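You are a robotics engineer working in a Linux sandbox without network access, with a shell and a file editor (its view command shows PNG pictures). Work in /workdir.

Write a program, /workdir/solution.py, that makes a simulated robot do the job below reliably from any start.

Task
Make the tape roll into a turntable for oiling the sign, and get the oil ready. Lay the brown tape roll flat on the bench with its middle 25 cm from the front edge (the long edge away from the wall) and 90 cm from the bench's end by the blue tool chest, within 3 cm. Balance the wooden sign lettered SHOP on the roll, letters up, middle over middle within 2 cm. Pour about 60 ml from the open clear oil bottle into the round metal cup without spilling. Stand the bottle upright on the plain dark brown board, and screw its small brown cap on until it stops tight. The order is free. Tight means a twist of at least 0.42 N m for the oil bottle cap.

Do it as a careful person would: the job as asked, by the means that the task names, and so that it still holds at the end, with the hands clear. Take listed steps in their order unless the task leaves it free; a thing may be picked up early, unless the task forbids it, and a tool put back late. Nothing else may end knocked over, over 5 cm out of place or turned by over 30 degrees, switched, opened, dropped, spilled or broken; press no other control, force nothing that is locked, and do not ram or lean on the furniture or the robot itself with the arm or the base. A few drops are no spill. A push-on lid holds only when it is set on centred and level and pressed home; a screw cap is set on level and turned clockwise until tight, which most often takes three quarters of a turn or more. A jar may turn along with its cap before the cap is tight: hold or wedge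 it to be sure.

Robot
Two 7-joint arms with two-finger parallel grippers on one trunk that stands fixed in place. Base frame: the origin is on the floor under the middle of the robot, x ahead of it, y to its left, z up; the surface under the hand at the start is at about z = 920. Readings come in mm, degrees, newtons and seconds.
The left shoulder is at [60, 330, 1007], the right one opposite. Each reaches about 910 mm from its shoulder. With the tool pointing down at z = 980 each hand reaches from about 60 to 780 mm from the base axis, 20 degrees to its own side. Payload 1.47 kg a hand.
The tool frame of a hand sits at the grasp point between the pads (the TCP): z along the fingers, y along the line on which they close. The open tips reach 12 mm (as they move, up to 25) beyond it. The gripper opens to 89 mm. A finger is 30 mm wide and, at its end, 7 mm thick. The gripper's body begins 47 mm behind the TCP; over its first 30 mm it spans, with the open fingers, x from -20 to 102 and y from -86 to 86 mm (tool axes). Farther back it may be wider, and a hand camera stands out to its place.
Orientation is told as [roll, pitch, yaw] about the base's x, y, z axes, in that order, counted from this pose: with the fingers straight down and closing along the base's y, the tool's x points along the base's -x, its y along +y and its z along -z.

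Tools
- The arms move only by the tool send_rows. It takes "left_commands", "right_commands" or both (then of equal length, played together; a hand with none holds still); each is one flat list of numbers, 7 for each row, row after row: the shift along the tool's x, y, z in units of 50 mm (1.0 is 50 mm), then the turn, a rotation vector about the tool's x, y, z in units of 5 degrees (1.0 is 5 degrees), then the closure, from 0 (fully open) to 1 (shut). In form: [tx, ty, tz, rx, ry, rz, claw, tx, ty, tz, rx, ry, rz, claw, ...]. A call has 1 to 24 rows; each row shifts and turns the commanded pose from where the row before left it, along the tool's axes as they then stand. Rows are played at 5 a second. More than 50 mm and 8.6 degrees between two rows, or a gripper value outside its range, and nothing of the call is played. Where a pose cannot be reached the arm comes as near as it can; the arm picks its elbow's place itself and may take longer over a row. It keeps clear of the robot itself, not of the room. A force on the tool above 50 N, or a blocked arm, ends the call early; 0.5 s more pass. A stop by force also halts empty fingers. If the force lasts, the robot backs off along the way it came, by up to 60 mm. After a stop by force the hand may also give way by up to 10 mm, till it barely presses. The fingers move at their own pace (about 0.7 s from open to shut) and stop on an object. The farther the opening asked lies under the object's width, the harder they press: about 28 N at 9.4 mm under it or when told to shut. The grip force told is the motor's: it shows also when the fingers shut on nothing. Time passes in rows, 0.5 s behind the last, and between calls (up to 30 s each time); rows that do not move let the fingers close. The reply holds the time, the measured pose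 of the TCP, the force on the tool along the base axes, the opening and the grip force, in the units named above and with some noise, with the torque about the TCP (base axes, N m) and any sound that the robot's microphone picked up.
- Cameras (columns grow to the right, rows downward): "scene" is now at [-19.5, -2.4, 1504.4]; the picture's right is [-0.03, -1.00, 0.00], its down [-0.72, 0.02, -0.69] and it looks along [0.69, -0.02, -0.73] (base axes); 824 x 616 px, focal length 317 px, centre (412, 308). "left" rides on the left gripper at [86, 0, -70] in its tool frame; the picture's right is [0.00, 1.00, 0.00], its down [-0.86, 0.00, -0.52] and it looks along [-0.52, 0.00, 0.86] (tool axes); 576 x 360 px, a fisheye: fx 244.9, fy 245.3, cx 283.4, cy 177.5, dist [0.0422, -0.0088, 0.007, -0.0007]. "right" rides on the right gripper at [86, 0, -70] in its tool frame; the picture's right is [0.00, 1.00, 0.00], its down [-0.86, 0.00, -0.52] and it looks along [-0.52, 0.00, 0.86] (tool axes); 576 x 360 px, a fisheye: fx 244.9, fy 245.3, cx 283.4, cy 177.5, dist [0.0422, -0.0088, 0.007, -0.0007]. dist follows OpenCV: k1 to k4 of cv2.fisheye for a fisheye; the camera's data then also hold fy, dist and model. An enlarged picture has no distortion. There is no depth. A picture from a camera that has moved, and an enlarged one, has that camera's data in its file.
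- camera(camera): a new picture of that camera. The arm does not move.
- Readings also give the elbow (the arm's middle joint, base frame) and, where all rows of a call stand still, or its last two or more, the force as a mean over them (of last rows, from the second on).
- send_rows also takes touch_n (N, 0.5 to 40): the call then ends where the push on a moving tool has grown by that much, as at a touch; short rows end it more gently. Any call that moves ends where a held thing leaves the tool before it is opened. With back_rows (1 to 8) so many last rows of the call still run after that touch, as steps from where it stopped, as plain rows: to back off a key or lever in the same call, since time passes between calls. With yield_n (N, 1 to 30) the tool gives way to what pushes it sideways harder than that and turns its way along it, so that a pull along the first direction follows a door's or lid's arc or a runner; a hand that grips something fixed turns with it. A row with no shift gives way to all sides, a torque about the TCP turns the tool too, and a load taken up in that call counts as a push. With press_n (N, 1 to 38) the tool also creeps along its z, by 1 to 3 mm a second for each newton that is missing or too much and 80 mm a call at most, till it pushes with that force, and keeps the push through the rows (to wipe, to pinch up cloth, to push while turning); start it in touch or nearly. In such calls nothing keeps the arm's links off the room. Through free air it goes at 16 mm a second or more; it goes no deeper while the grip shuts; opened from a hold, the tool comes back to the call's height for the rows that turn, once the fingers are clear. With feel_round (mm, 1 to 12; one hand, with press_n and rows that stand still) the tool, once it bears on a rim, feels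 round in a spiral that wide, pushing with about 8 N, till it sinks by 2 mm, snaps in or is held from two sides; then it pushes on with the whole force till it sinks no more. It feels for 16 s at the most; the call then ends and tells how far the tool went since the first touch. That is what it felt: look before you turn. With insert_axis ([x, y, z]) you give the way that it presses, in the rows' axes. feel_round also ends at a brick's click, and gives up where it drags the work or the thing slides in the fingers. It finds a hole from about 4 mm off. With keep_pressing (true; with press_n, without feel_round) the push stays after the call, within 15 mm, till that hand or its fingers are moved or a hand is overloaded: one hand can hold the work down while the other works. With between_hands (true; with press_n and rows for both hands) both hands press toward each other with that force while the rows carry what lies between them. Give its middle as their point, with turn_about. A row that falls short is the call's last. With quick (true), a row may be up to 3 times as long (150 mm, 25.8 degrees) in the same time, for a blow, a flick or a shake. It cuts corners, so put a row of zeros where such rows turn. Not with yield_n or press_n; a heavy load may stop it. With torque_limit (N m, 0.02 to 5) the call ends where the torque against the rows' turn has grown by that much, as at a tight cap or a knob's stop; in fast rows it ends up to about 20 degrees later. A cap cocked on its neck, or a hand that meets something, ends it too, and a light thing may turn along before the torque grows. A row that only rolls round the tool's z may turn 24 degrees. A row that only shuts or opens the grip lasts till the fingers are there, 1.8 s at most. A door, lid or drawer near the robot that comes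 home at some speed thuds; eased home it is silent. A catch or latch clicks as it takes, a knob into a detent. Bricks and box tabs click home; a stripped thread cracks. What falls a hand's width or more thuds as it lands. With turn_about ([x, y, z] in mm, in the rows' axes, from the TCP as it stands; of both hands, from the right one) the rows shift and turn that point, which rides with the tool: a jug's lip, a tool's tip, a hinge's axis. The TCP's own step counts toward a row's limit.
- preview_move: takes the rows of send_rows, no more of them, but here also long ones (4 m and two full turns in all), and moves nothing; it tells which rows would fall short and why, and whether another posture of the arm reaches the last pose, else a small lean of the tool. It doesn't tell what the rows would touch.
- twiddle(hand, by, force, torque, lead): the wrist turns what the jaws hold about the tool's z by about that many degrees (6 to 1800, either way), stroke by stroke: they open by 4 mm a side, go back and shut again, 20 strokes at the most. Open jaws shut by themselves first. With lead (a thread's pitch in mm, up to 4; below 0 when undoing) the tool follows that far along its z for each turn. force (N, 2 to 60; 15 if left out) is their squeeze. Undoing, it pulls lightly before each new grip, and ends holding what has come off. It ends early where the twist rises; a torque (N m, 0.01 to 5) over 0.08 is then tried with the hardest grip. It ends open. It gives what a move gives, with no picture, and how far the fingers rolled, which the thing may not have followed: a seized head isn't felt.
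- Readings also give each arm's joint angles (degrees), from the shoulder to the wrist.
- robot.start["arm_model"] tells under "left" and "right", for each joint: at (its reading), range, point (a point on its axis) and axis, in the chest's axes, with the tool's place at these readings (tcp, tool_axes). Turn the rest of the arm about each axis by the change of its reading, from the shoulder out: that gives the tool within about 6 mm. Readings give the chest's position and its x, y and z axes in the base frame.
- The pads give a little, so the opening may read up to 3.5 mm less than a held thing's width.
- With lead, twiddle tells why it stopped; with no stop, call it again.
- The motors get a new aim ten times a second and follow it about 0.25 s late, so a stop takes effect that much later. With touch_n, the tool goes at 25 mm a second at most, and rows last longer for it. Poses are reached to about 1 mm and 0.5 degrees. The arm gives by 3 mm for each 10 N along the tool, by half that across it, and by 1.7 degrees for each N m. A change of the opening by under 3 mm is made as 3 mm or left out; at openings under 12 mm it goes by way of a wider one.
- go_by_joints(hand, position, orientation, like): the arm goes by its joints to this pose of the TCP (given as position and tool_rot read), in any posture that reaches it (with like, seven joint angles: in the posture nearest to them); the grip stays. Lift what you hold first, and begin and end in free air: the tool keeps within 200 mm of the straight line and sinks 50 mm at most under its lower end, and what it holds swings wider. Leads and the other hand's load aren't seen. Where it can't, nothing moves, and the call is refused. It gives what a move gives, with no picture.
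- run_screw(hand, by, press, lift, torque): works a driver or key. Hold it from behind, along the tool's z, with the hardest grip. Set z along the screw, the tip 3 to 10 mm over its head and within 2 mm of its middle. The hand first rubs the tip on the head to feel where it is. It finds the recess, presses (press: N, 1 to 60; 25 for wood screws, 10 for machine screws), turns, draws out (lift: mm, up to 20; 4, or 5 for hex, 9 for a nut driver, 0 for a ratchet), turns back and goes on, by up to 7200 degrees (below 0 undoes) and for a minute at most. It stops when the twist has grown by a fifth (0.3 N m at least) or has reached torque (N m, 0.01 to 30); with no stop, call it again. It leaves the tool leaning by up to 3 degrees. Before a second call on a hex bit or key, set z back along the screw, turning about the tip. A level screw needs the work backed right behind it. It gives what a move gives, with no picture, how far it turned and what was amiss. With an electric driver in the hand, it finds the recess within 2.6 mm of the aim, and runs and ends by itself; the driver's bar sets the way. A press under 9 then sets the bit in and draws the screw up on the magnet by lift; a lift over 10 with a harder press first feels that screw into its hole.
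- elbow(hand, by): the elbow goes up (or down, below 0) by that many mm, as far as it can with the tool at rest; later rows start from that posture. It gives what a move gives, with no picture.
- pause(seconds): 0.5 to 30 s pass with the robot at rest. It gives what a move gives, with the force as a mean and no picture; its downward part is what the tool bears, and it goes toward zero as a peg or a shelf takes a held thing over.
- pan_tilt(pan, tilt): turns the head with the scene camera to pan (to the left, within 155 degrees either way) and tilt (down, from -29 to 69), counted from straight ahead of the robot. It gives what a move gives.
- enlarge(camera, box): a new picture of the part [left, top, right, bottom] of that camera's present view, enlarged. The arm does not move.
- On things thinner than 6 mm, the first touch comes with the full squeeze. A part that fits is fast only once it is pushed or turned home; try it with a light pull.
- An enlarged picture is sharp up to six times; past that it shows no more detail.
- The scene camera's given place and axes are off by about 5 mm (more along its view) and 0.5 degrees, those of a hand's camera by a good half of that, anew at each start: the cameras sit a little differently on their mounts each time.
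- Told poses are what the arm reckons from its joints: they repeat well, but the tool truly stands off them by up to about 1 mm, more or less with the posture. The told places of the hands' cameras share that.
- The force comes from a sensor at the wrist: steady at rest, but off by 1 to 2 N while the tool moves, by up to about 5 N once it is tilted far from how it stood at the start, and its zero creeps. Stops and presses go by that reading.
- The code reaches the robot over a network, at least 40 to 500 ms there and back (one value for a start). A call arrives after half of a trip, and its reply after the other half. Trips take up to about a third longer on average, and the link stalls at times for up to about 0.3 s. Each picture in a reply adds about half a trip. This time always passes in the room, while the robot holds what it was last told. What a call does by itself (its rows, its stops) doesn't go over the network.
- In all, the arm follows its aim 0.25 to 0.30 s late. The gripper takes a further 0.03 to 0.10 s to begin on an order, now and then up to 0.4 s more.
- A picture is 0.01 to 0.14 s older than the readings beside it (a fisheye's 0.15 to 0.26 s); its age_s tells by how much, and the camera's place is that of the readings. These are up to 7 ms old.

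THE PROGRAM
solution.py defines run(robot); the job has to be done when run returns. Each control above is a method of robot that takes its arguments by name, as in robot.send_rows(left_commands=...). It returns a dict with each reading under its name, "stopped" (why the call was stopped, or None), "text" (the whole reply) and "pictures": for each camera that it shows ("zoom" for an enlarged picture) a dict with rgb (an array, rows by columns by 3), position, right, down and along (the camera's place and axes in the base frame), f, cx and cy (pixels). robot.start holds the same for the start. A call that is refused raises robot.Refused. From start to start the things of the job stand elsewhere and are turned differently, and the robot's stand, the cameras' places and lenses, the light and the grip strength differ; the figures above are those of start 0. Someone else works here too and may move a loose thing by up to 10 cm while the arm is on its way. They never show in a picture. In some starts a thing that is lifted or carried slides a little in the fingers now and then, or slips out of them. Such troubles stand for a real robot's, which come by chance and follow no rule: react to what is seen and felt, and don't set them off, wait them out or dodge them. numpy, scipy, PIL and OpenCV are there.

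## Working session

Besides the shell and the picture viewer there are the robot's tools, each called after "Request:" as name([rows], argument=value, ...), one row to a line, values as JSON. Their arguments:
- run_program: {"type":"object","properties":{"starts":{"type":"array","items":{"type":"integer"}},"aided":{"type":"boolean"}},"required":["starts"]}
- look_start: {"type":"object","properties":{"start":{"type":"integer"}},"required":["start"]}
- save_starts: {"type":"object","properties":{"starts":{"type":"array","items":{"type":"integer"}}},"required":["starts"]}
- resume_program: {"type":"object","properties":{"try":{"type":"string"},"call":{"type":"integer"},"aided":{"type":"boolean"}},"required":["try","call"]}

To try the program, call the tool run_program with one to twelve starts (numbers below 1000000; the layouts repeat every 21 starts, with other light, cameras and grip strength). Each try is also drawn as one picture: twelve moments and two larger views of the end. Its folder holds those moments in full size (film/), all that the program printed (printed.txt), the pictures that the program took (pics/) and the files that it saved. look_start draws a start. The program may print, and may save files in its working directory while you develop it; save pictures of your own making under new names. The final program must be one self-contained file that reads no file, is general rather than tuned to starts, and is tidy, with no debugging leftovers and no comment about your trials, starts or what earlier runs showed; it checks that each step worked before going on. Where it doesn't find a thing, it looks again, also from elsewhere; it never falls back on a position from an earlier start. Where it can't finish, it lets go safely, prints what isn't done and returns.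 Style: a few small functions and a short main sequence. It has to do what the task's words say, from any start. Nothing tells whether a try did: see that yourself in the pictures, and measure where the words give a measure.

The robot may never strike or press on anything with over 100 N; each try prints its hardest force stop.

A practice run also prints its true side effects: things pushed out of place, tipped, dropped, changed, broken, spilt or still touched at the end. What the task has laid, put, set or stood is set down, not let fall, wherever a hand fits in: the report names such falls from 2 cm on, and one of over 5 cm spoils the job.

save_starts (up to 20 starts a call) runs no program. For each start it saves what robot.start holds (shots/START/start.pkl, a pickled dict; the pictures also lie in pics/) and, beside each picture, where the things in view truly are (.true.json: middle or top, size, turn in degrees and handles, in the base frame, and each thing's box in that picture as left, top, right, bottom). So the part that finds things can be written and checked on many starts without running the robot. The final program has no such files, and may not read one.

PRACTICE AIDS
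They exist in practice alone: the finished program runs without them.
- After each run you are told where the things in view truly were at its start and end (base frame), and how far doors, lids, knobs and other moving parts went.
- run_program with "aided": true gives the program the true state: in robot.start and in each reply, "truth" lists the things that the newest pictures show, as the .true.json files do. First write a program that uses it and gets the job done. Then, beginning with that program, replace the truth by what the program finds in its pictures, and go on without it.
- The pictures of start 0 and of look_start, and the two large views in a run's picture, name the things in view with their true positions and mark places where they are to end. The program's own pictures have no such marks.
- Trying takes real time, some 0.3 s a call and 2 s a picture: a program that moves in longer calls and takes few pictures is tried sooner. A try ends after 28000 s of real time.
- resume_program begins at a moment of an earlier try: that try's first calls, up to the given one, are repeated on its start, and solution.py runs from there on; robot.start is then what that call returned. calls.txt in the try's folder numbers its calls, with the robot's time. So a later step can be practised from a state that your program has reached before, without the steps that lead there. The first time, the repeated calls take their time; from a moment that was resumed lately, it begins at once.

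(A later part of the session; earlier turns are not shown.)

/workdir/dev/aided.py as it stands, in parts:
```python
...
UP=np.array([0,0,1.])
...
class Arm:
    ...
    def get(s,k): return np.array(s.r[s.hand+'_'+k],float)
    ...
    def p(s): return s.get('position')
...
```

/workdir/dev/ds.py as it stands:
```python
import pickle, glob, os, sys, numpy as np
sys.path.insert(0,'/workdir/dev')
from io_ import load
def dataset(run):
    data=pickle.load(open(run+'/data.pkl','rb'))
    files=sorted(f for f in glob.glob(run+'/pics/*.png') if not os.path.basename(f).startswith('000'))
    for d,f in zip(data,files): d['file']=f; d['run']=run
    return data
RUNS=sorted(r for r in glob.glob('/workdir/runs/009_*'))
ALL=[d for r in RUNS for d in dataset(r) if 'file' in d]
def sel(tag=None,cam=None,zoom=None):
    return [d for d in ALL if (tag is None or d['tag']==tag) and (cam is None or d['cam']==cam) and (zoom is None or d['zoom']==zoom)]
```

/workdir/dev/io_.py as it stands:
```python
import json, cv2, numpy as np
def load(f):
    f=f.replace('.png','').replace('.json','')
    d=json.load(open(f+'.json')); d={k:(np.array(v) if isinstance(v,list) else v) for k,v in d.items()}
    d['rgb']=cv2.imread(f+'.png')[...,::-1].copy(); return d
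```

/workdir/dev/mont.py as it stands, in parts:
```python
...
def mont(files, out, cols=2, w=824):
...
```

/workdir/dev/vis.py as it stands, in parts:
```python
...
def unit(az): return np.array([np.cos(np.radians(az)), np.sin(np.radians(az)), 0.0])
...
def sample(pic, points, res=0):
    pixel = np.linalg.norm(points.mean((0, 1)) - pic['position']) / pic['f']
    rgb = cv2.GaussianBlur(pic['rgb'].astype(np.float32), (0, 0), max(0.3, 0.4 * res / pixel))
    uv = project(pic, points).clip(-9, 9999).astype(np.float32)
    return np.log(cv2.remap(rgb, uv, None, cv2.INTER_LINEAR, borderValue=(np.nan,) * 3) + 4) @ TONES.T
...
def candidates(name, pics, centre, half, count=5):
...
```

View /tmp/m.png

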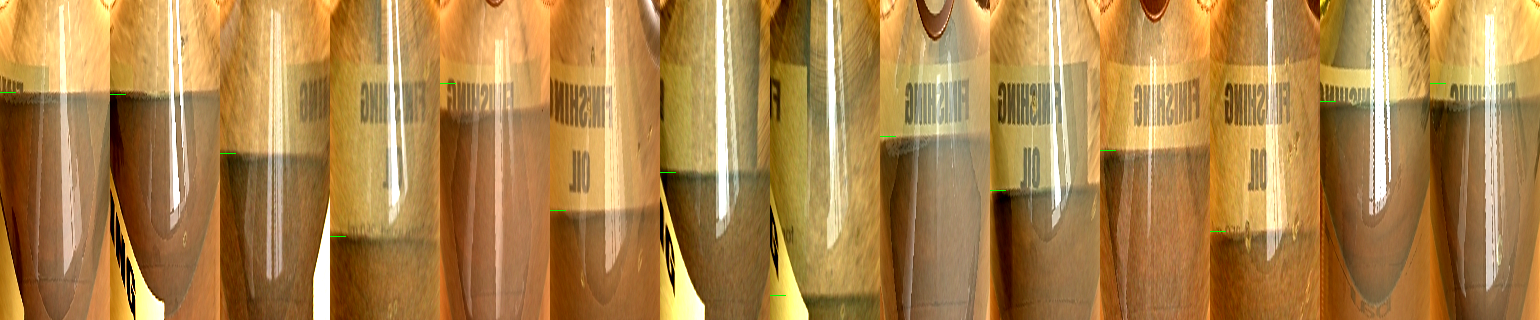

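```bash
cd /workdir; tail -12 runs/009_start12/printed.txt | cut -c1-260; echo; grep -n -A7 "^holder" runs/009_start11/printed.txt | cut -c1-260; echo; grep -A6 "^lift tape" runs/009_start9/printed.txt | cut -c1-260; grep -E "^ *(6[6-9]|7[0-3])\b" runs/009_start11/calls.txt | cut -c1-200; python -c "
import sys; sys.path.insert(0,'dev')
from ds import *; from mont import mont
fs=[d['file'] for r in ('12','5') for d in dataset('runs/009_start'+r) if d['tag'] in('sign over','sign put','end')]
mont(fs,'/tmp/m.png',3,500)
"
```

```text
holder 66 130.8 [437.5 88.0 997.8] [0.2 -59.9 -116.2] [-2.2 1.6 -0.7] [-0.18 -0.16 0.4] 60.5 26.1 [  3   6   4 118  54  87  51] elb 1292 ([433.0, 79.0, 1004.0], 135.0, 0)
over 72 141.8 [676.0 -46.3 1072.2] [-0.3 -60.0 -83.6] [-2.6 0.2 -2.9] [-0.17 -0.18 0.37] 60.5 25.6 [14 31  6 76 62 58 87] elb 1230 ([677.0, -57.0, 1078.0], 167.0, 0)
stood 76 145.9 [676.0 -44.9 1016.0] [0.0 -60.0 -83.8] [-2.2 0.3 -1.1] [-0.17 -0.19 0.32] 60.5 25.8 [14 34  8 81 65 55 80] elb 1222 ([677.0, -55.0, 1022.0], 167.0, 0)
grip tape 88 164.3 [421.5 -229.0 948.2] [0.2 0.1 -90.1] [0.1 -0.4 2.7] [0.03 0.08 -0.01] 69.6 27.9 [ 16 -17   0 138   0  59 -74] elb 1303 ([421.0, -229.0, 937.0], -176.0, 0)
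lift tape 89 165.5 [421.1 -229.2 962.5] [0.1 0.1 -90.1] [0.5 -0.4 -0.9] [0.07 0.06 -0.01] 69.6 27.6 [ 16 -18   0 136   0  62 -74] elb 1302 ([420.0, -229.0, 952.0], -176.0, 0)
over tape 92 169.7 [535.9 -140.4 978.4] [0.2 0.0 179.9] [0.3 -0.6 -0.3] [0.11 0.04 0.0] 69.6 27.1 [ 14   8   9 106  -2  67  23] elb 1289 ([535.0, -140.0, 968.0], 94.0, 0)
put tape 96 175.7 [534.4 -140.5 1007.9] [0.2 -0.1 179.9] [0.4 -0.4 -0.1] [0.08 0.04 -0.01] 88.8 0.1 [ 14   7   9 102  -1  71  23] elb 1292 ([533.0, -140.0, 937.0], 94.0, 0)
grip sign 104 189.2 [685.9 -299.3 940.6] [0.0 0.0 -90.0] [0.1 -0.2 1.9] [0.1 0.07 -0.07] 74.9 27.6 [  1  33   2  76  -1  71 -86] elb 1225 ([686.0, -299.0, 929.0], -90.0, 0)
lift sign 105 190.3 [685.5 -299.3 954.6] [-0.1 0.0 -90.0] [0.1 -0.2 -1.7] [0.04 0.02 0.0] 74.9 28.1 [  1  32   2  75  -1  73 -86] elb 1227 ([685.0, -299.0, 943.0], -90.0, 0)
over sign 108 194.2 [532.2 -140.0 1005.8] [-0.1 0.0 -90.0] [0.3 -0.9 -2.6] [0.13 0.04 0.0] 74.9 27.4 [ 12   6  10 103  -1  71 -67] elb 1292 ([532.0, -140.0, 995.0], -90.0, 0)
   SLID engraved shop sign [ 0. -1. 12.] [-3.  1. 30.] [534.0, -143.0, 971.0] -89.0 11 call 110 197.1 88.8 0.0 [0.5, -0.2, -0.3]
put sign 112 198.5 [532.5 -140.1 1060.6] [-0.1 0.0 -90.0] [0.5 -0.1 -0.4] [0.03 0.06 0.0] 88.8 0.1 [ 12   6  10  94  -1  80 -67] elb 1293 ([534.0, -143.0, 971.0], -89.0, 11)

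20:holder 66 115.3 [546.3 -31.9 998.2] [0.4 -60.2 -99.6] [0.1 0.0 0.4] [0.01 0.03 -0.01] 61.1 27.7 [-29  31  59 106  44  49  75] elb 1245 ([545.0, -40.0, 1004.0], 77.0, 0)
21-    71 send_rows ['stopped in row 4 (left hand): the held thing left the tool; the commanded pose is now the measured one']
22-   SLID finishing oil bottle [50. -0. 40.] [49. -3. 44.] [672.0, 126.0, 1008.0] 90.0 6 call 72 124.9 38.4 27.5 [-0.8, 0.3, -0.7]
23-   MOVED walnut blank [674.0, 131.0, 929.0] -> [743.0, 171.0, 929.0] -82.0 0 call 72 124.9 [672.4, 139.5, 1072.9] [300.1, -559.8, 1230.3]
24-over 72 124.9 [672.4 139.5 1072.9] [-0.4 -59.8 -78.5] [-0.8 0.3 -0.7] [0.06 0.17 -0.05] 38.4 27.5 [-37  28  49  92  44  57  85] elb 1249 ([672.0, 126.0, 1008.0], 90.0, 6)
25-   SLID finishing oil bottle [49. -3. 44.] [44. -3. 47.] [735.0, 149.0, 1007.0] 89.0 14 call 75 127.5 39.9 27.6 [-1.1, 0.2, 5.0]
26-   MOVED walnut blank [743.0, 171.0, 929.0] -> [800.0, 186.0, 929.0] -77.0 0 call 75 127.5 [736.6, 171.5, 1067.6] [299.6, -560.1, 1230.3]
27-    75 send_rows ['stopped in row 7 (left hand): the held thing left the tool; the commanded pose is now the measured one']

lift tape 89 144.9 [400.6 -222.6 963.4] [-0.1 -0.1 -89.9] [-0.3 0.3 -0.4] [-0.05 -0.03 -0.01] 69.6 27.5 [ 17 -21   0 139   0  63 -73] elb 1298 ([401.0, -223.0, 952.0], -179.0, 0)
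over tape 92 148.8 [585.3 -139.2 979.0] [0.2 0.0 -179.6] [-0.2 0.5 -0.5] [-0.08 -0.03 0.0] 69.6 27.6 [16 17  5 94 -2 70 21] elb 1271 ([585.0, -139.0, 967.0], 92.0, 0)
   SLID tape roll [-0. -0. 11.] [-1.  3. 40.] [585.0, -142.0, 937.0] 97.0 0 call 93 150.3 47.6 4.1 [-1.6, -0.2, 7.7]
put tape 96 153.8 [585.1 -139.8 1032.5] [0.0 0.1 180.0] [-0.4 0.7 0.0] [-0.12 -0.06 -0.01] 88.8 0.1 [16 16  5 86 -2 78 21] elb 1274 ([586.0, -142.0, 937.0], 97.0, 0)
    102 send_rows ['right hand out of reach, approached as far as the arm can: row 3 (row 3: the arm is stretched; short by 8.0 mm and 0.0 degrees)']
grip sign 104 164.4 [733.8 -153.5 940.1] [0.1 0.0 -90.3] [0.0 0.9 -0.1] [-0.21 0.01 0.0] 75.2 27.5 [ 15  58   0  34   0  88 -75] elb 1118 ([734.0, -154.0, 929.0], -90.0, 0)
lift sign 105 165.5 [733.0 -154.4 954.8] [0.2 0.0 -90.3] [-0.5 0.7 -1.7] [-0.11 -0.07 0.0] 75.2 27.9 [ 15  61   0  26   0  93 -75] elb 1104 ([733.0, -155.0, 944.0], -90.0, 0)
66 115.4 s camera
67 116.4 s send_rows
68 117.5 s send_rows
69 117.6 s enlarge
70 120.8 s go_by_joints
71 122.3 s send_rows
72 124.9 s send_rows
73 124.9 s enlarge
```

View /tmp/m.png

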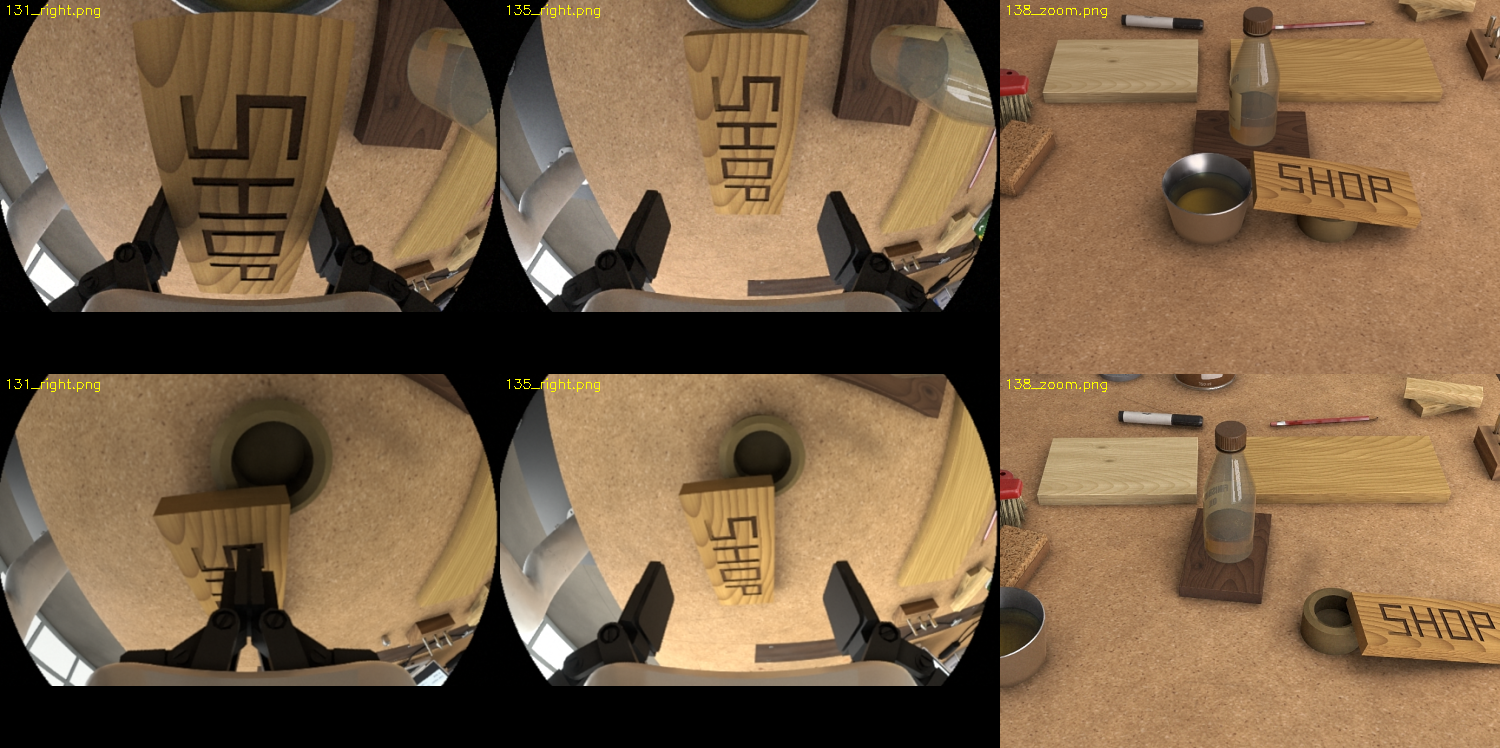

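```bash
cd /workdir; cat > dev/lay.py <<'E'
import json,glob,pickle,numpy as np,cv2,sys
def layout(s):
    T={}
    for f in glob.glob(f'/workdir/shots/{s}/pics/*.true.json'):
        j=json.load(open(f)); j=j if isinstance(j,list) else j.get('things',j)
        for t in j: T[t['name']]=t
    return T
if __name__=='__main__':
    sys.path.insert(0,'/workdir/dev'); from mont import mont
    ALL={}
    for s in range(19):
        T=layout(s); top=np.array(T['bench wing top']['top'])
        for n,t in T.items():
            if 'centre' in t: ALL.setdefault(n,[]).append((*(np.array(t['centre'])-top),*t['size'],t.get('yaw',0)))
    for n,v in ALL.items():
        v=np.array(v); 
        if abs(v[:,0]).min()<460 and abs(v[:,1]).min()<700 and -5<v[0,2]<200 and v[:,0].min()<150: print(n,len(v),v[0].round().tolist(),np.ptp(v[:,:2],axis=0))
    ims=[]
    for s in range(19):
        T=layout(s); top=np.array(T['bench wing top']['top']); im=np.full((260,400,3),255,np.uint8)
        px=lambda p:(int(200-p[1]/3),int(260-(p[0]-180)/3))
        cv2.line(im,px((top[0]-485,600)),px((top[0]-485,-600)),(0,0,0),1)
        cv2.circle(im,px((top[0]-235,top[1]-270)),12,(0,200,0),1)
        col={'tape roll':(0,120,120),'engraved shop sign':(0,180,255),'finishing oil bottle':(0,0,255),'oil cup':(255,0,0),'walnut blank':(0,40,90),'oil bottle cap':(255,0,255)}
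        for n,t in T.items():
            if 'centre' not in t or not 915<t['centre'][2]<1100: continue
            c=col.get(n,(170,170,170))
            if n in('tape roll','finishing oil bottle','oil cup','oil bottle cap'): cv2.circle(im,px(t['centre']),int(t['size'][0]/6),c,2)
            else:
                a=np.radians(t.get('yaw',0)); u=np.array([np.cos(a),np.sin(a)]); v=np.array([-u[1],u[0]])
                cv2.polylines(im,[np.array([px(t['centre'][:2]+i*u*t['size'][0]/2+j*v*t['size'][1]/2) for i,j in((1,1),(1,-1),(-1,-1),(-1,1))])],True,c,2 if n in col else 1)
        cv2.putText(im,str(s),(4,250),0,.6,(0,0,0),1); cv2.rectangle(im,(0,0),(399,259),(0,0,0),1); ims.append(im)
    mont(ims,'/tmp/m.png',4,400)
E
python dev/lay.py
```

```text
Traceback (most recent call last):
  File "/workdir/dev/lay.py", line 14, in <module>
    if 'centre' in t: ALL.setdefault(n,[]).append((*(np.array(t['centre'])-top),*t['size'],t.get('yaw',0)))
                                                                                 ~^^^^^^^^
KeyError: 'size'
```

View /tmp/m.png

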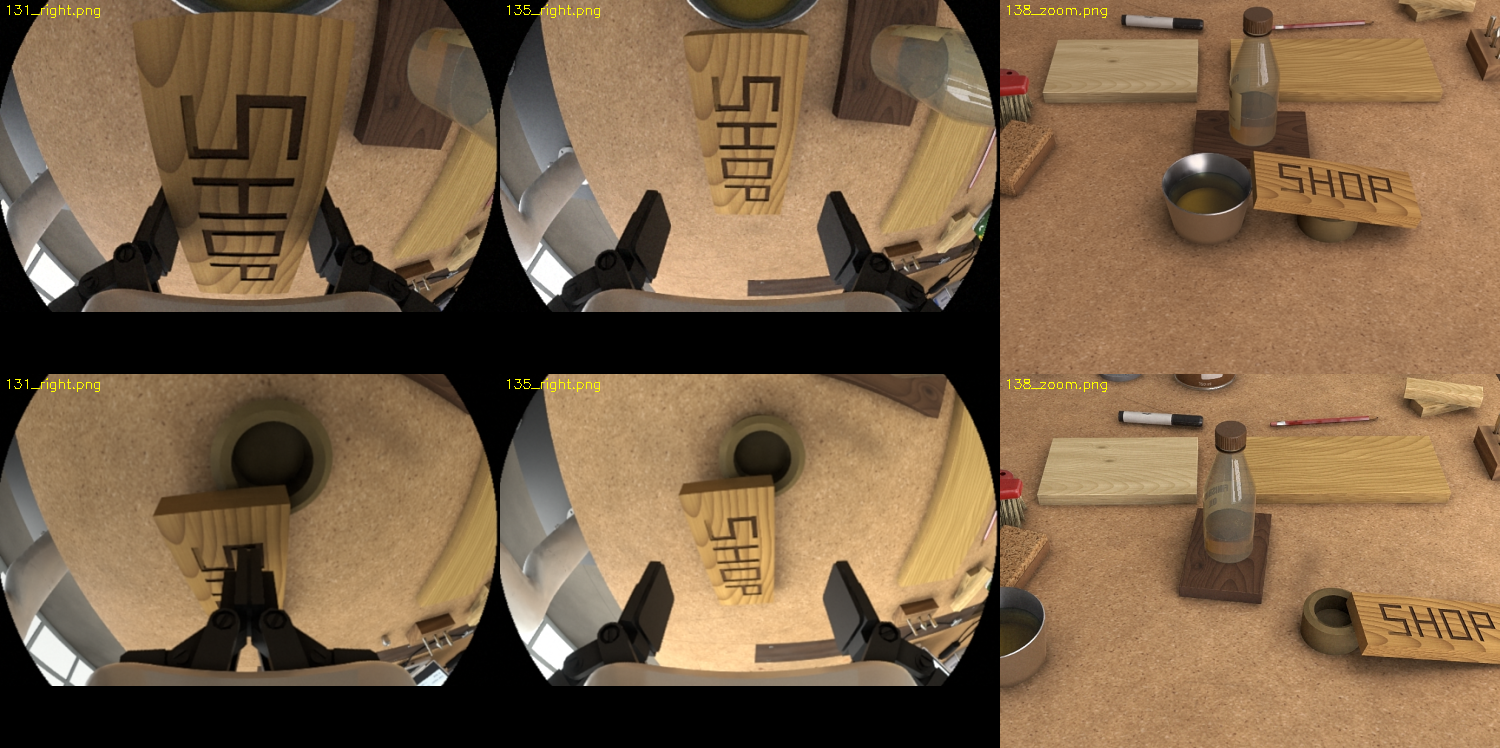

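```bash
cd /workdir; sed -i "s/for t in j: T\[t\['name'\]\]=t/for t in j:\n            if 'size' in t: T[t['name']]=t/" dev/lay.py; python dev/lay.py
```

```text
tape roll 19 [-449.0, -326.0, 17.0, 72.0, 72.0, 35.0, 95.0] [212. 231.]
engraved shop sign 19 [-69.0, -474.0, 9.0, 190.0, 75.0, 18.0, -90.0] [222. 326.]
finishing oil bottle 19 [-128.0, -263.0, 84.0, 62.0, 62.0, 168.0, 15.0] [340. 417.]
oil cup 19 [-338.0, 199.0, 30.0, 104.0, 101.0, 60.0, 3.0] [177. 405.]
walnut blank 19 [-145.0, -76.0, 9.0, 150.0, 100.0, 18.0, 4.0] [243. 212.]
oil bottle cap 19 [-370.0, -190.0, 8.0, 34.0, 34.0, 16.0, -90.0] [0. 0.]
sanding block 10 [-135.0, 125.0, 15.0, 110.0, 62.0, 30.0, -18.0] [0. 0.]
```

View /tmp/m.png

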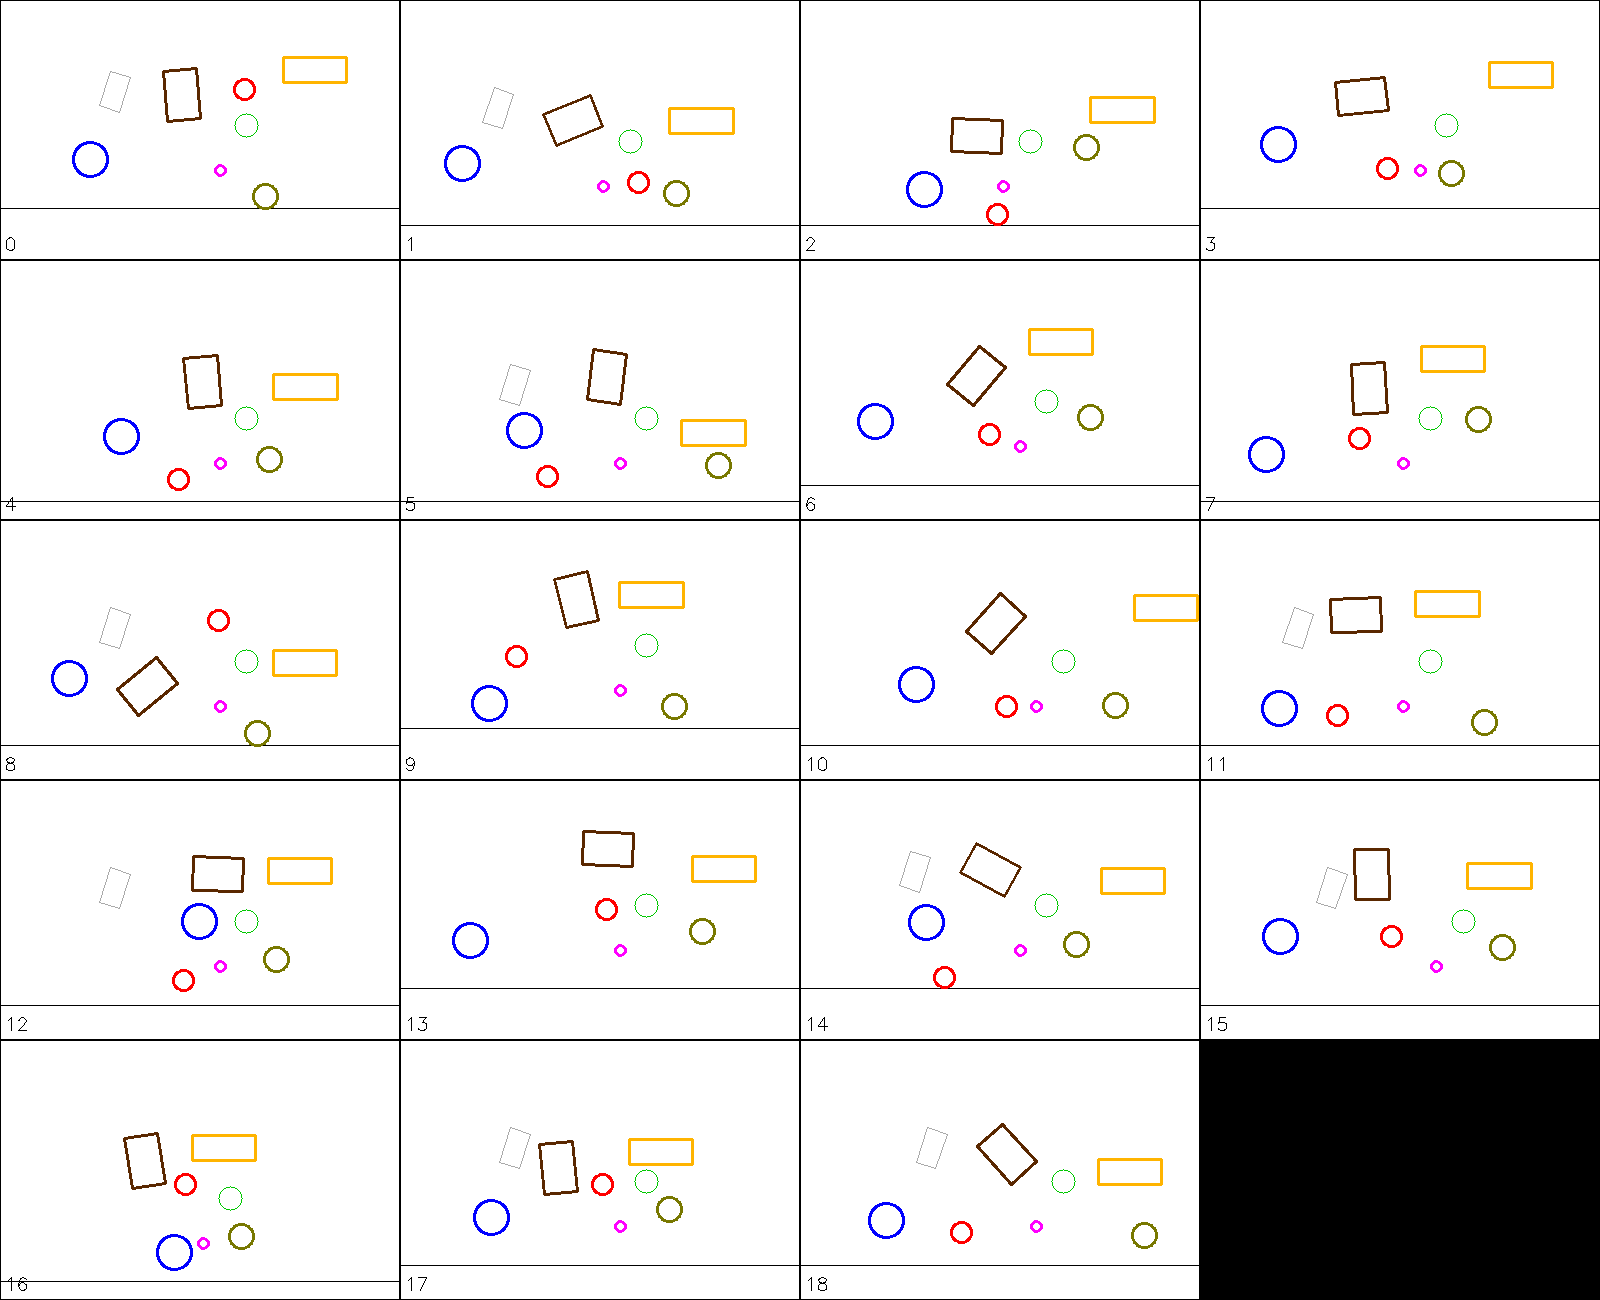

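```bash
cd /workdir; cat dev/nom.py | head -30; sed -n 1,40p dev/aik.py; cat > dev/t3.py <<'E'
import sys,time; sys.path.insert(0,'/workdir/dev')
from ds import *; from vis import *
from scipy.spatial.transform import Rotation
np.set_printoptions(precision=2,suppress=True,linewidth=200)
def tipped(pic,pivot,rv):
    R=Rotation.from_rotvec(rv,degrees=True).as_matrix().T
    return dict(pic,position=pivot+R@(pic['position']-pivot),**{k:R@pic[k] for k in('right','down','along')})
for r in ('5','12'):
  for d in dataset('runs/009_start'+r):
    if d['tag'] in('sign put','end'):
        t=d['truth']['sign']; pic=load(d['file']); c=np.array(t['centre']); print(r,d['tag'],c,t['yaw'])
        for fl in (0,18,35):
            f=candidates('sign',[pic],np.array([c[0]+5,c[1]-8,920+fl]),50,2)[0]; print('  floor',fl,f.place[:2]-c[:2],f.yaw,'%.2f'%f.score)
        for tl in (-12,12):
            p=np.array([c[0]+5,c[1]-8,940]); f=candidates('sign',[tipped(pic,p,[tl,0,0])],p,50,2)[0]; print('  tilt',tl,f.place[:2]-c[:2],f.yaw,'%.2f'%f.score)
E
python dev/t3.py
```

```text
from aik import *
def nominal(hand,p,R):
    "elbow-up postures (third joint near 0)"
    ss=[x for x in sols(hand,p,R,np.arange(-174,175,3)) if abs(x[0][2])<12 and x[2][2]>1100]
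    best={}
    for x in ss:
        k=(x[0][6]>0,x[0][5]>0)
        if k not in best or abs(x[0][2])<abs(best[k][0][2]): best[k]=x
    return list(best.values())
if __name__=='__main__':
  np.set_printoptions(precision=0,suppress=True,linewidth=200)
  for p in [(692,-133),(412,-115),(301,66),(312,157),(550,252),(450,0),(753,-25),(460,158),(530,300),(460,400)]:
    for az in (30,0,-30,-60,-90,-120):
        for x in nominal('left',np.array([*p,998.]),lean(az,30)):
            if x[1]>20: print(p,az,x[0],round(x[1]),x[2],x[3])
from base import *
def Rz(a): c,s=np.cos(a),np.sin(a); return np.array([[c,-s,0],[s,c,0],[0,0,1.]])
def Ry(a): c,s=np.cos(a),np.sin(a); return np.array([[c,0,s],[0,1.,0],[-s,0,c]])
E=np.array([52.5,0,293]); F=np.array([-77.5,0,342.5]); T=np.array([-76,0,247.]); R0=np.diag([-1,-1,1.])
RNG=np.array([[-175,175],[-116,118],[-175,175],[-3,181],[-175,175],[-95,178],[-175,175]])
def frame(a,b):
    a=a/np.linalg.norm(a); c=np.cross(a,b); c/=np.linalg.norm(c); return np.stack([a,c,np.cross(a,c)],1)
def sols(hand,p,R,q7s=range(-170,171,10)):
    s=-1 if hand=='left' else 1; S=np.array([60,-330*s,1007.]); out=[]
    for q7 in q7s:
        R6=R@R0@Rz(-s*np.radians(q7)); W=p-R6@T; a6=R6[:,1]; d=np.linalg.norm(W-S); n=(W-S)/d
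        c=(d*d-E@E-F@F)/(2*np.linalg.norm(E)*np.linalg.norm(F))
        if abs(c)>1: continue
        q4=np.arccos(c)+np.arctan2(E[0],E[2])-np.arctan2(F[0],F[2])
        v=E+Ry(q4)@F; u0=Ry(q4)[:,2]; c=u0@v/d; sn=np.sqrt(1-c*c)
        e1=a6-n*(n@a6); m=np.linalg.norm(e1); e1/=m; cs=-c*(n@a6)/(sn*m)
        if abs(cs)>1: continue
        for sg in (1,-1):
            u=c*n+sn*(cs*e1+sg*np.sqrt(1-cs*cs)*np.cross(n,e1))
            R3=frame(n,u)@frame(v,u0).T; M=(R3@Ry(q4)).T@R6
            q5=np.arctan2(-M[0,1],M[1,1]); q6=np.arctan2(-M[2,0],M[2,2])
            for g in (1,-1):
                q2=g*np.arccos(np.clip(R3[2,2],-1,1)); q1=np.arctan2(g*R3[1,2],g*R3[0,2]); q3=np.arctan2(g*R3[2,1],-g*R3[2,0])
                q=np.r_[np.degrees([s*q1,q2,s*q3,q4,s*q5,q6]),q7]
                mar=np.minimum(q-RNG[:,0],RNG[:,1]-q).min()
                if mar>0: out.append((q,mar,S+R3@E,W))
    return out
if __name__=='__main__':
    np.set_printoptions(precision=0,suppress=True,linewidth=200)
    for p in [(692,-133),(412,-115),(301,66),(312,157),(550,252),(450,0),(753,-25),(460,158)]:
      for az in (0,-30,-60,-90,-120):
        ss=[x for x in sols('left',np.array([*p,995.]),side(az,12)) if x[3][2]>1030 and x[2][2]>1100]
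        ss.sort(key=lambda x:-min(x[1],(x[2][2]-1050)/4)+abs(x[0][0])/100+abs(x[0][2])/100)
        print(p,az,len(ss),*(ss[0][0],round(ss[0][1]),*ss[0][2:]) if ss else '')
5 sign put [ 463. -249.  949.] -85.0
  floor 0 [  0.86 -18.11] -82.5 0.18
  floor 18 [ 1.74 -4.82] -84.0 0.15
  floor 35 [1.72 1.2 ] -85.5 0.12
  tilt -12 [  3.1 -17.7] -84.0 0.13
  tilt 12 [1.44 7.33] -85.5 0.35
5 end [ 463. -249.  949.] -85.0
  floor 0 [ 16.79 -10.55] 265.5 0.23
  floor 18 [ 1.04 -2.9 ] 264.0 0.21
  floor 35 [-14.     3.57] 264.0 0.18
  tilt -12 [-0.3  -6.82] 255.0 0.15
  tilt 12 [-2.41  3.25] -85.5 0.44
12 sign put [ 534. -143.  971.] -89.0
  floor 0 [  4.22 -27.92] -90.0 0.23
  floor 18 [  0.08 -15.13] -90.0 0.29
  floor 35 [-1.7  -5.98] -90.0 0.25
  tilt -12 [ -0.38 -18.48] -90.0 0.20
  tilt 12 [ 0.77 -3.86] -85.5 0.16
12 end [ 534. -143.  971.] -89.0
  floor 0 [ 54.84 -11.12] 261.0 0.29
  floor 18 [34.88 -5.57] 261.0 0.32
  floor 35 [17.02 -1.  ] 259.5 0.33
  tilt -12 [33.27 -7.27] 247.5 0.21
  tilt 12 [32.17 -1.84] -88.5 0.31
```

```bash
cd /workdir; cat > dev/t4.py <<'E'
import sys,time; sys.path.insert(0,'/workdir/dev')
from ds import *; from vis import *
from scipy.ndimage import gaussian_filter1d
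from scipy.signal import find_peaks
np.set_printoptions(precision=2,suppress=True,linewidth=200)
def oil_level(pic,cup,wts,r0=39.8):
    h=np.arange(10,50,.1)
    a=np.degrees(np.arctan2(*(cup-pic['position'])[1::-1]))+np.linspace(-50,50,90)
    around=np.array([unit(x) for x in a])
    wall=sample(pic,cup+around*(r0+h[:,None,None]/6.3)+h[:,None,None]*UP)
    step=gaussian_filter1d(wall@wts,6,axis=0,order=1)*10
    prof=step.clip(-.05,.15).mean(1)
    i=prof.argmax(); w=(prof-.6*prof[i]).clip(0)*(abs(h-h[i])<2)
    return np.average(h,weights=w),prof[i],prof[abs(h-h[i])>3].max()
for wts in ([1,0,0],[1,0,-1.5]):
 print(wts)
 for r_,dl in zip(RUNS[1:],(0,20.75,25.5,30.75,13.5,20.25,0)):
  D=dataset(r_); out=[]
  for tag in ('cup0','ready scene','cup1'):
    d=[x for x in D if x['tag']==tag][0]; pic=load(d['file'])
    if tag=='cup0': c=candidates('cup',[pic],np.array([*d['truth']['cup']['centre'][:2],920]),30,1)[0].place
    out.append(oil_level(pic,c,np.array(wts)))
  print(r_[-7:],np.array(out).ravel(),'area %.0f'%(dl*np.pi*29.5**2/(out[2][0]-out[0][0])))
E
python dev/t4.py
```

```text
[1, 0, 0]
_start1 [24.02  0.15  0.07 24.15  0.15  0.06 24.    0.15  0.06] area -0
start11 [24.09  0.15  0.06 24.14  0.14  0.06 33.5   0.15  0.05] area 6026
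start12 [23.56  0.1   0.05 23.64  0.13  0.05 34.91  0.14  0.05] area 6139
start16 [23.77  0.12  0.05 23.77  0.14  0.05 37.92  0.12  0.04] area 5938
_start2 [23.38  0.15  0.05 23.41  0.15  0.05 29.7   0.15  0.05] area 5839
_start5 [23.85  0.14  0.05 23.96  0.14  0.05 33.45  0.14  0.06] area 5761
_start9 [23.94  0.15  0.06 23.96  0.15  0.05 23.97  0.15  0.06] area 0
[1, 0, -1.5]
_start1 [24.04  0.15  0.07 24.15  0.15  0.08 24.02  0.15  0.07] area -0
start11 [24.1   0.15  0.07 24.14  0.15  0.08 33.5   0.15  0.07] area 6040
start12 [23.41  0.13  0.05 23.52  0.15  0.05 34.98  0.15  0.07] area 6025
start16 [23.7   0.13  0.06 23.73  0.15  0.06 37.95  0.14  0.07] area 5900
_start2 [23.39  0.15  0.06 23.38  0.15  0.06 29.7   0.15  0.06] area 5853
_start5 [23.83  0.15  0.07 23.95  0.15  0.07 33.49  0.15  0.06] area 5733
_start9 [23.95  0.15  0.07 23.94  0.15  0.07 23.98  0.15  0.07] area 0
```

```bash
cd /workdir; grep -h "twiddle \[" runs/009_start*/printed.txt | cut -c1-330 | head -8; grep -h "^twiddled\|^on neck" runs/009_start{1,2,9}/printed.txt | cut -c1-200; python -c "
import pickle,glob,numpy as np
Z=[]
for f in sorted(glob.glob('shots/*/start.pkl')):
    s=pickle.load(open(f,'rb')); Z.append(s['left_position']+s['right_position'])
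Z=np.array(Z); print(Z.min(0),Z.max(0))
"; cat runs/009_start1/pics/076_zoom.json | head -c 600
```

```text
    65 twiddle ['fingers rolled: 253.0', 'strokes: 4', 'stopped: the twist at the wrist rose to the torque asked for']
    65 twiddle ['fingers rolled: 252.0', 'strokes: 4', 'stopped: the twist at the wrist rose to the torque asked for']
    65 twiddle ['fingers rolled: 252.0', 'strokes: 4', 'stopped: the twist at the wrist rose to the torque asked for']
    65 twiddle ['fingers rolled: 253.0', 'strokes: 4', 'stopped: the twist at the wrist rose to the torque asked for']
    65 twiddle ['fingers rolled: 252.0', 'strokes: 4', 'stopped: the twist at the wrist rose to the torque asked for']
    65 twiddle ['fingers rolled: 253.0', 'strokes: 4', 'stopped: the twist at the wrist rose to the torque asked for']
    65 twiddle ['fingers rolled: 252.0', 'strokes: 4', 'stopped: the twist at the wrist rose to the torque asked for']
on neck 64 89.3 [539.6 -71.0 1105.2] [0.0 0.1 -61.5] [0.6 0.3 0.2] [-0.09 0.06 0.01] 33.3 27.6 [ 32  15  -5  76   1  90 -91] elb 1277 ([538.0, -70.0, 1087.0], -82.0, 0)
twiddled 66 115.0 [539.3 -69.9 1102.6] [-0.2 0.1 -149.5] [0.1 0.4 -0.2] [-0.07 0.01 0.0] 49.7 0.0 [32 15 -5 76  2 89 -3] elb 1277 ([538.0, -70.0, 1084.0], 11.0, 0)
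on neck 64 100.4 [520.9 -93.4 1101.0] [0.2 -0.1 -62.9] [-0.3 0.3 0.5] [-0.08 0.01 0.02] 32.7 27.8 [ 28   8  -1  85   0  87 -90] elb 1289 ([521.0, -93.0, 1087.0], -89.0, 0)
twiddled 66 125.8 [520.6 -93.3 1098.0] [0.5 -0.4 -150.2] [0.2 0.4 0.0] [-0.07 0.03 0.0] 49.2 0.1 [27  9  0 85 -1 87 -2] elb 1288 ([521.0, -93.0, 1084.0], 3.0, 0)
on neck 64 87.5 [405.2 76.8 1113.0] [0.0 0.0 -40.6] [0.3 0.8 0.4] [-0.12 0.01 0.03] 33.2 28.1 [ 40  13  12  77  -3  90 -88] elb 1281 ([405.0, 77.0, 1087.0], -15.0, 0)
twiddled 66 113.5 [404.9 77.2 1110.0] [0.1 0.0 -128.3] [0.0 0.4 -0.3] [-0.06 0.0 -0.01] 50.4 0.0 [41 13 11 78 -2 90  0] elb 1282 ([405.0, 76.0, 1084.0], 75.0, 1)
[ 282.3   58.  1198.5  268.  -263.8 1199. ] [ 387.4  180.5 1294.8  362.5 -101.6 1322. ]
{"position": [496.0, 3.3, 1209.4], "right": [0.881, 0.473, -0.0013], "down": [0.4048, -0.7526, 0.5194], "along": [0.2447, -0.4582, -0.8546], "f": 716.3, "cx": 285.7, "cy": 192.7, "age_s": 0.169}
```

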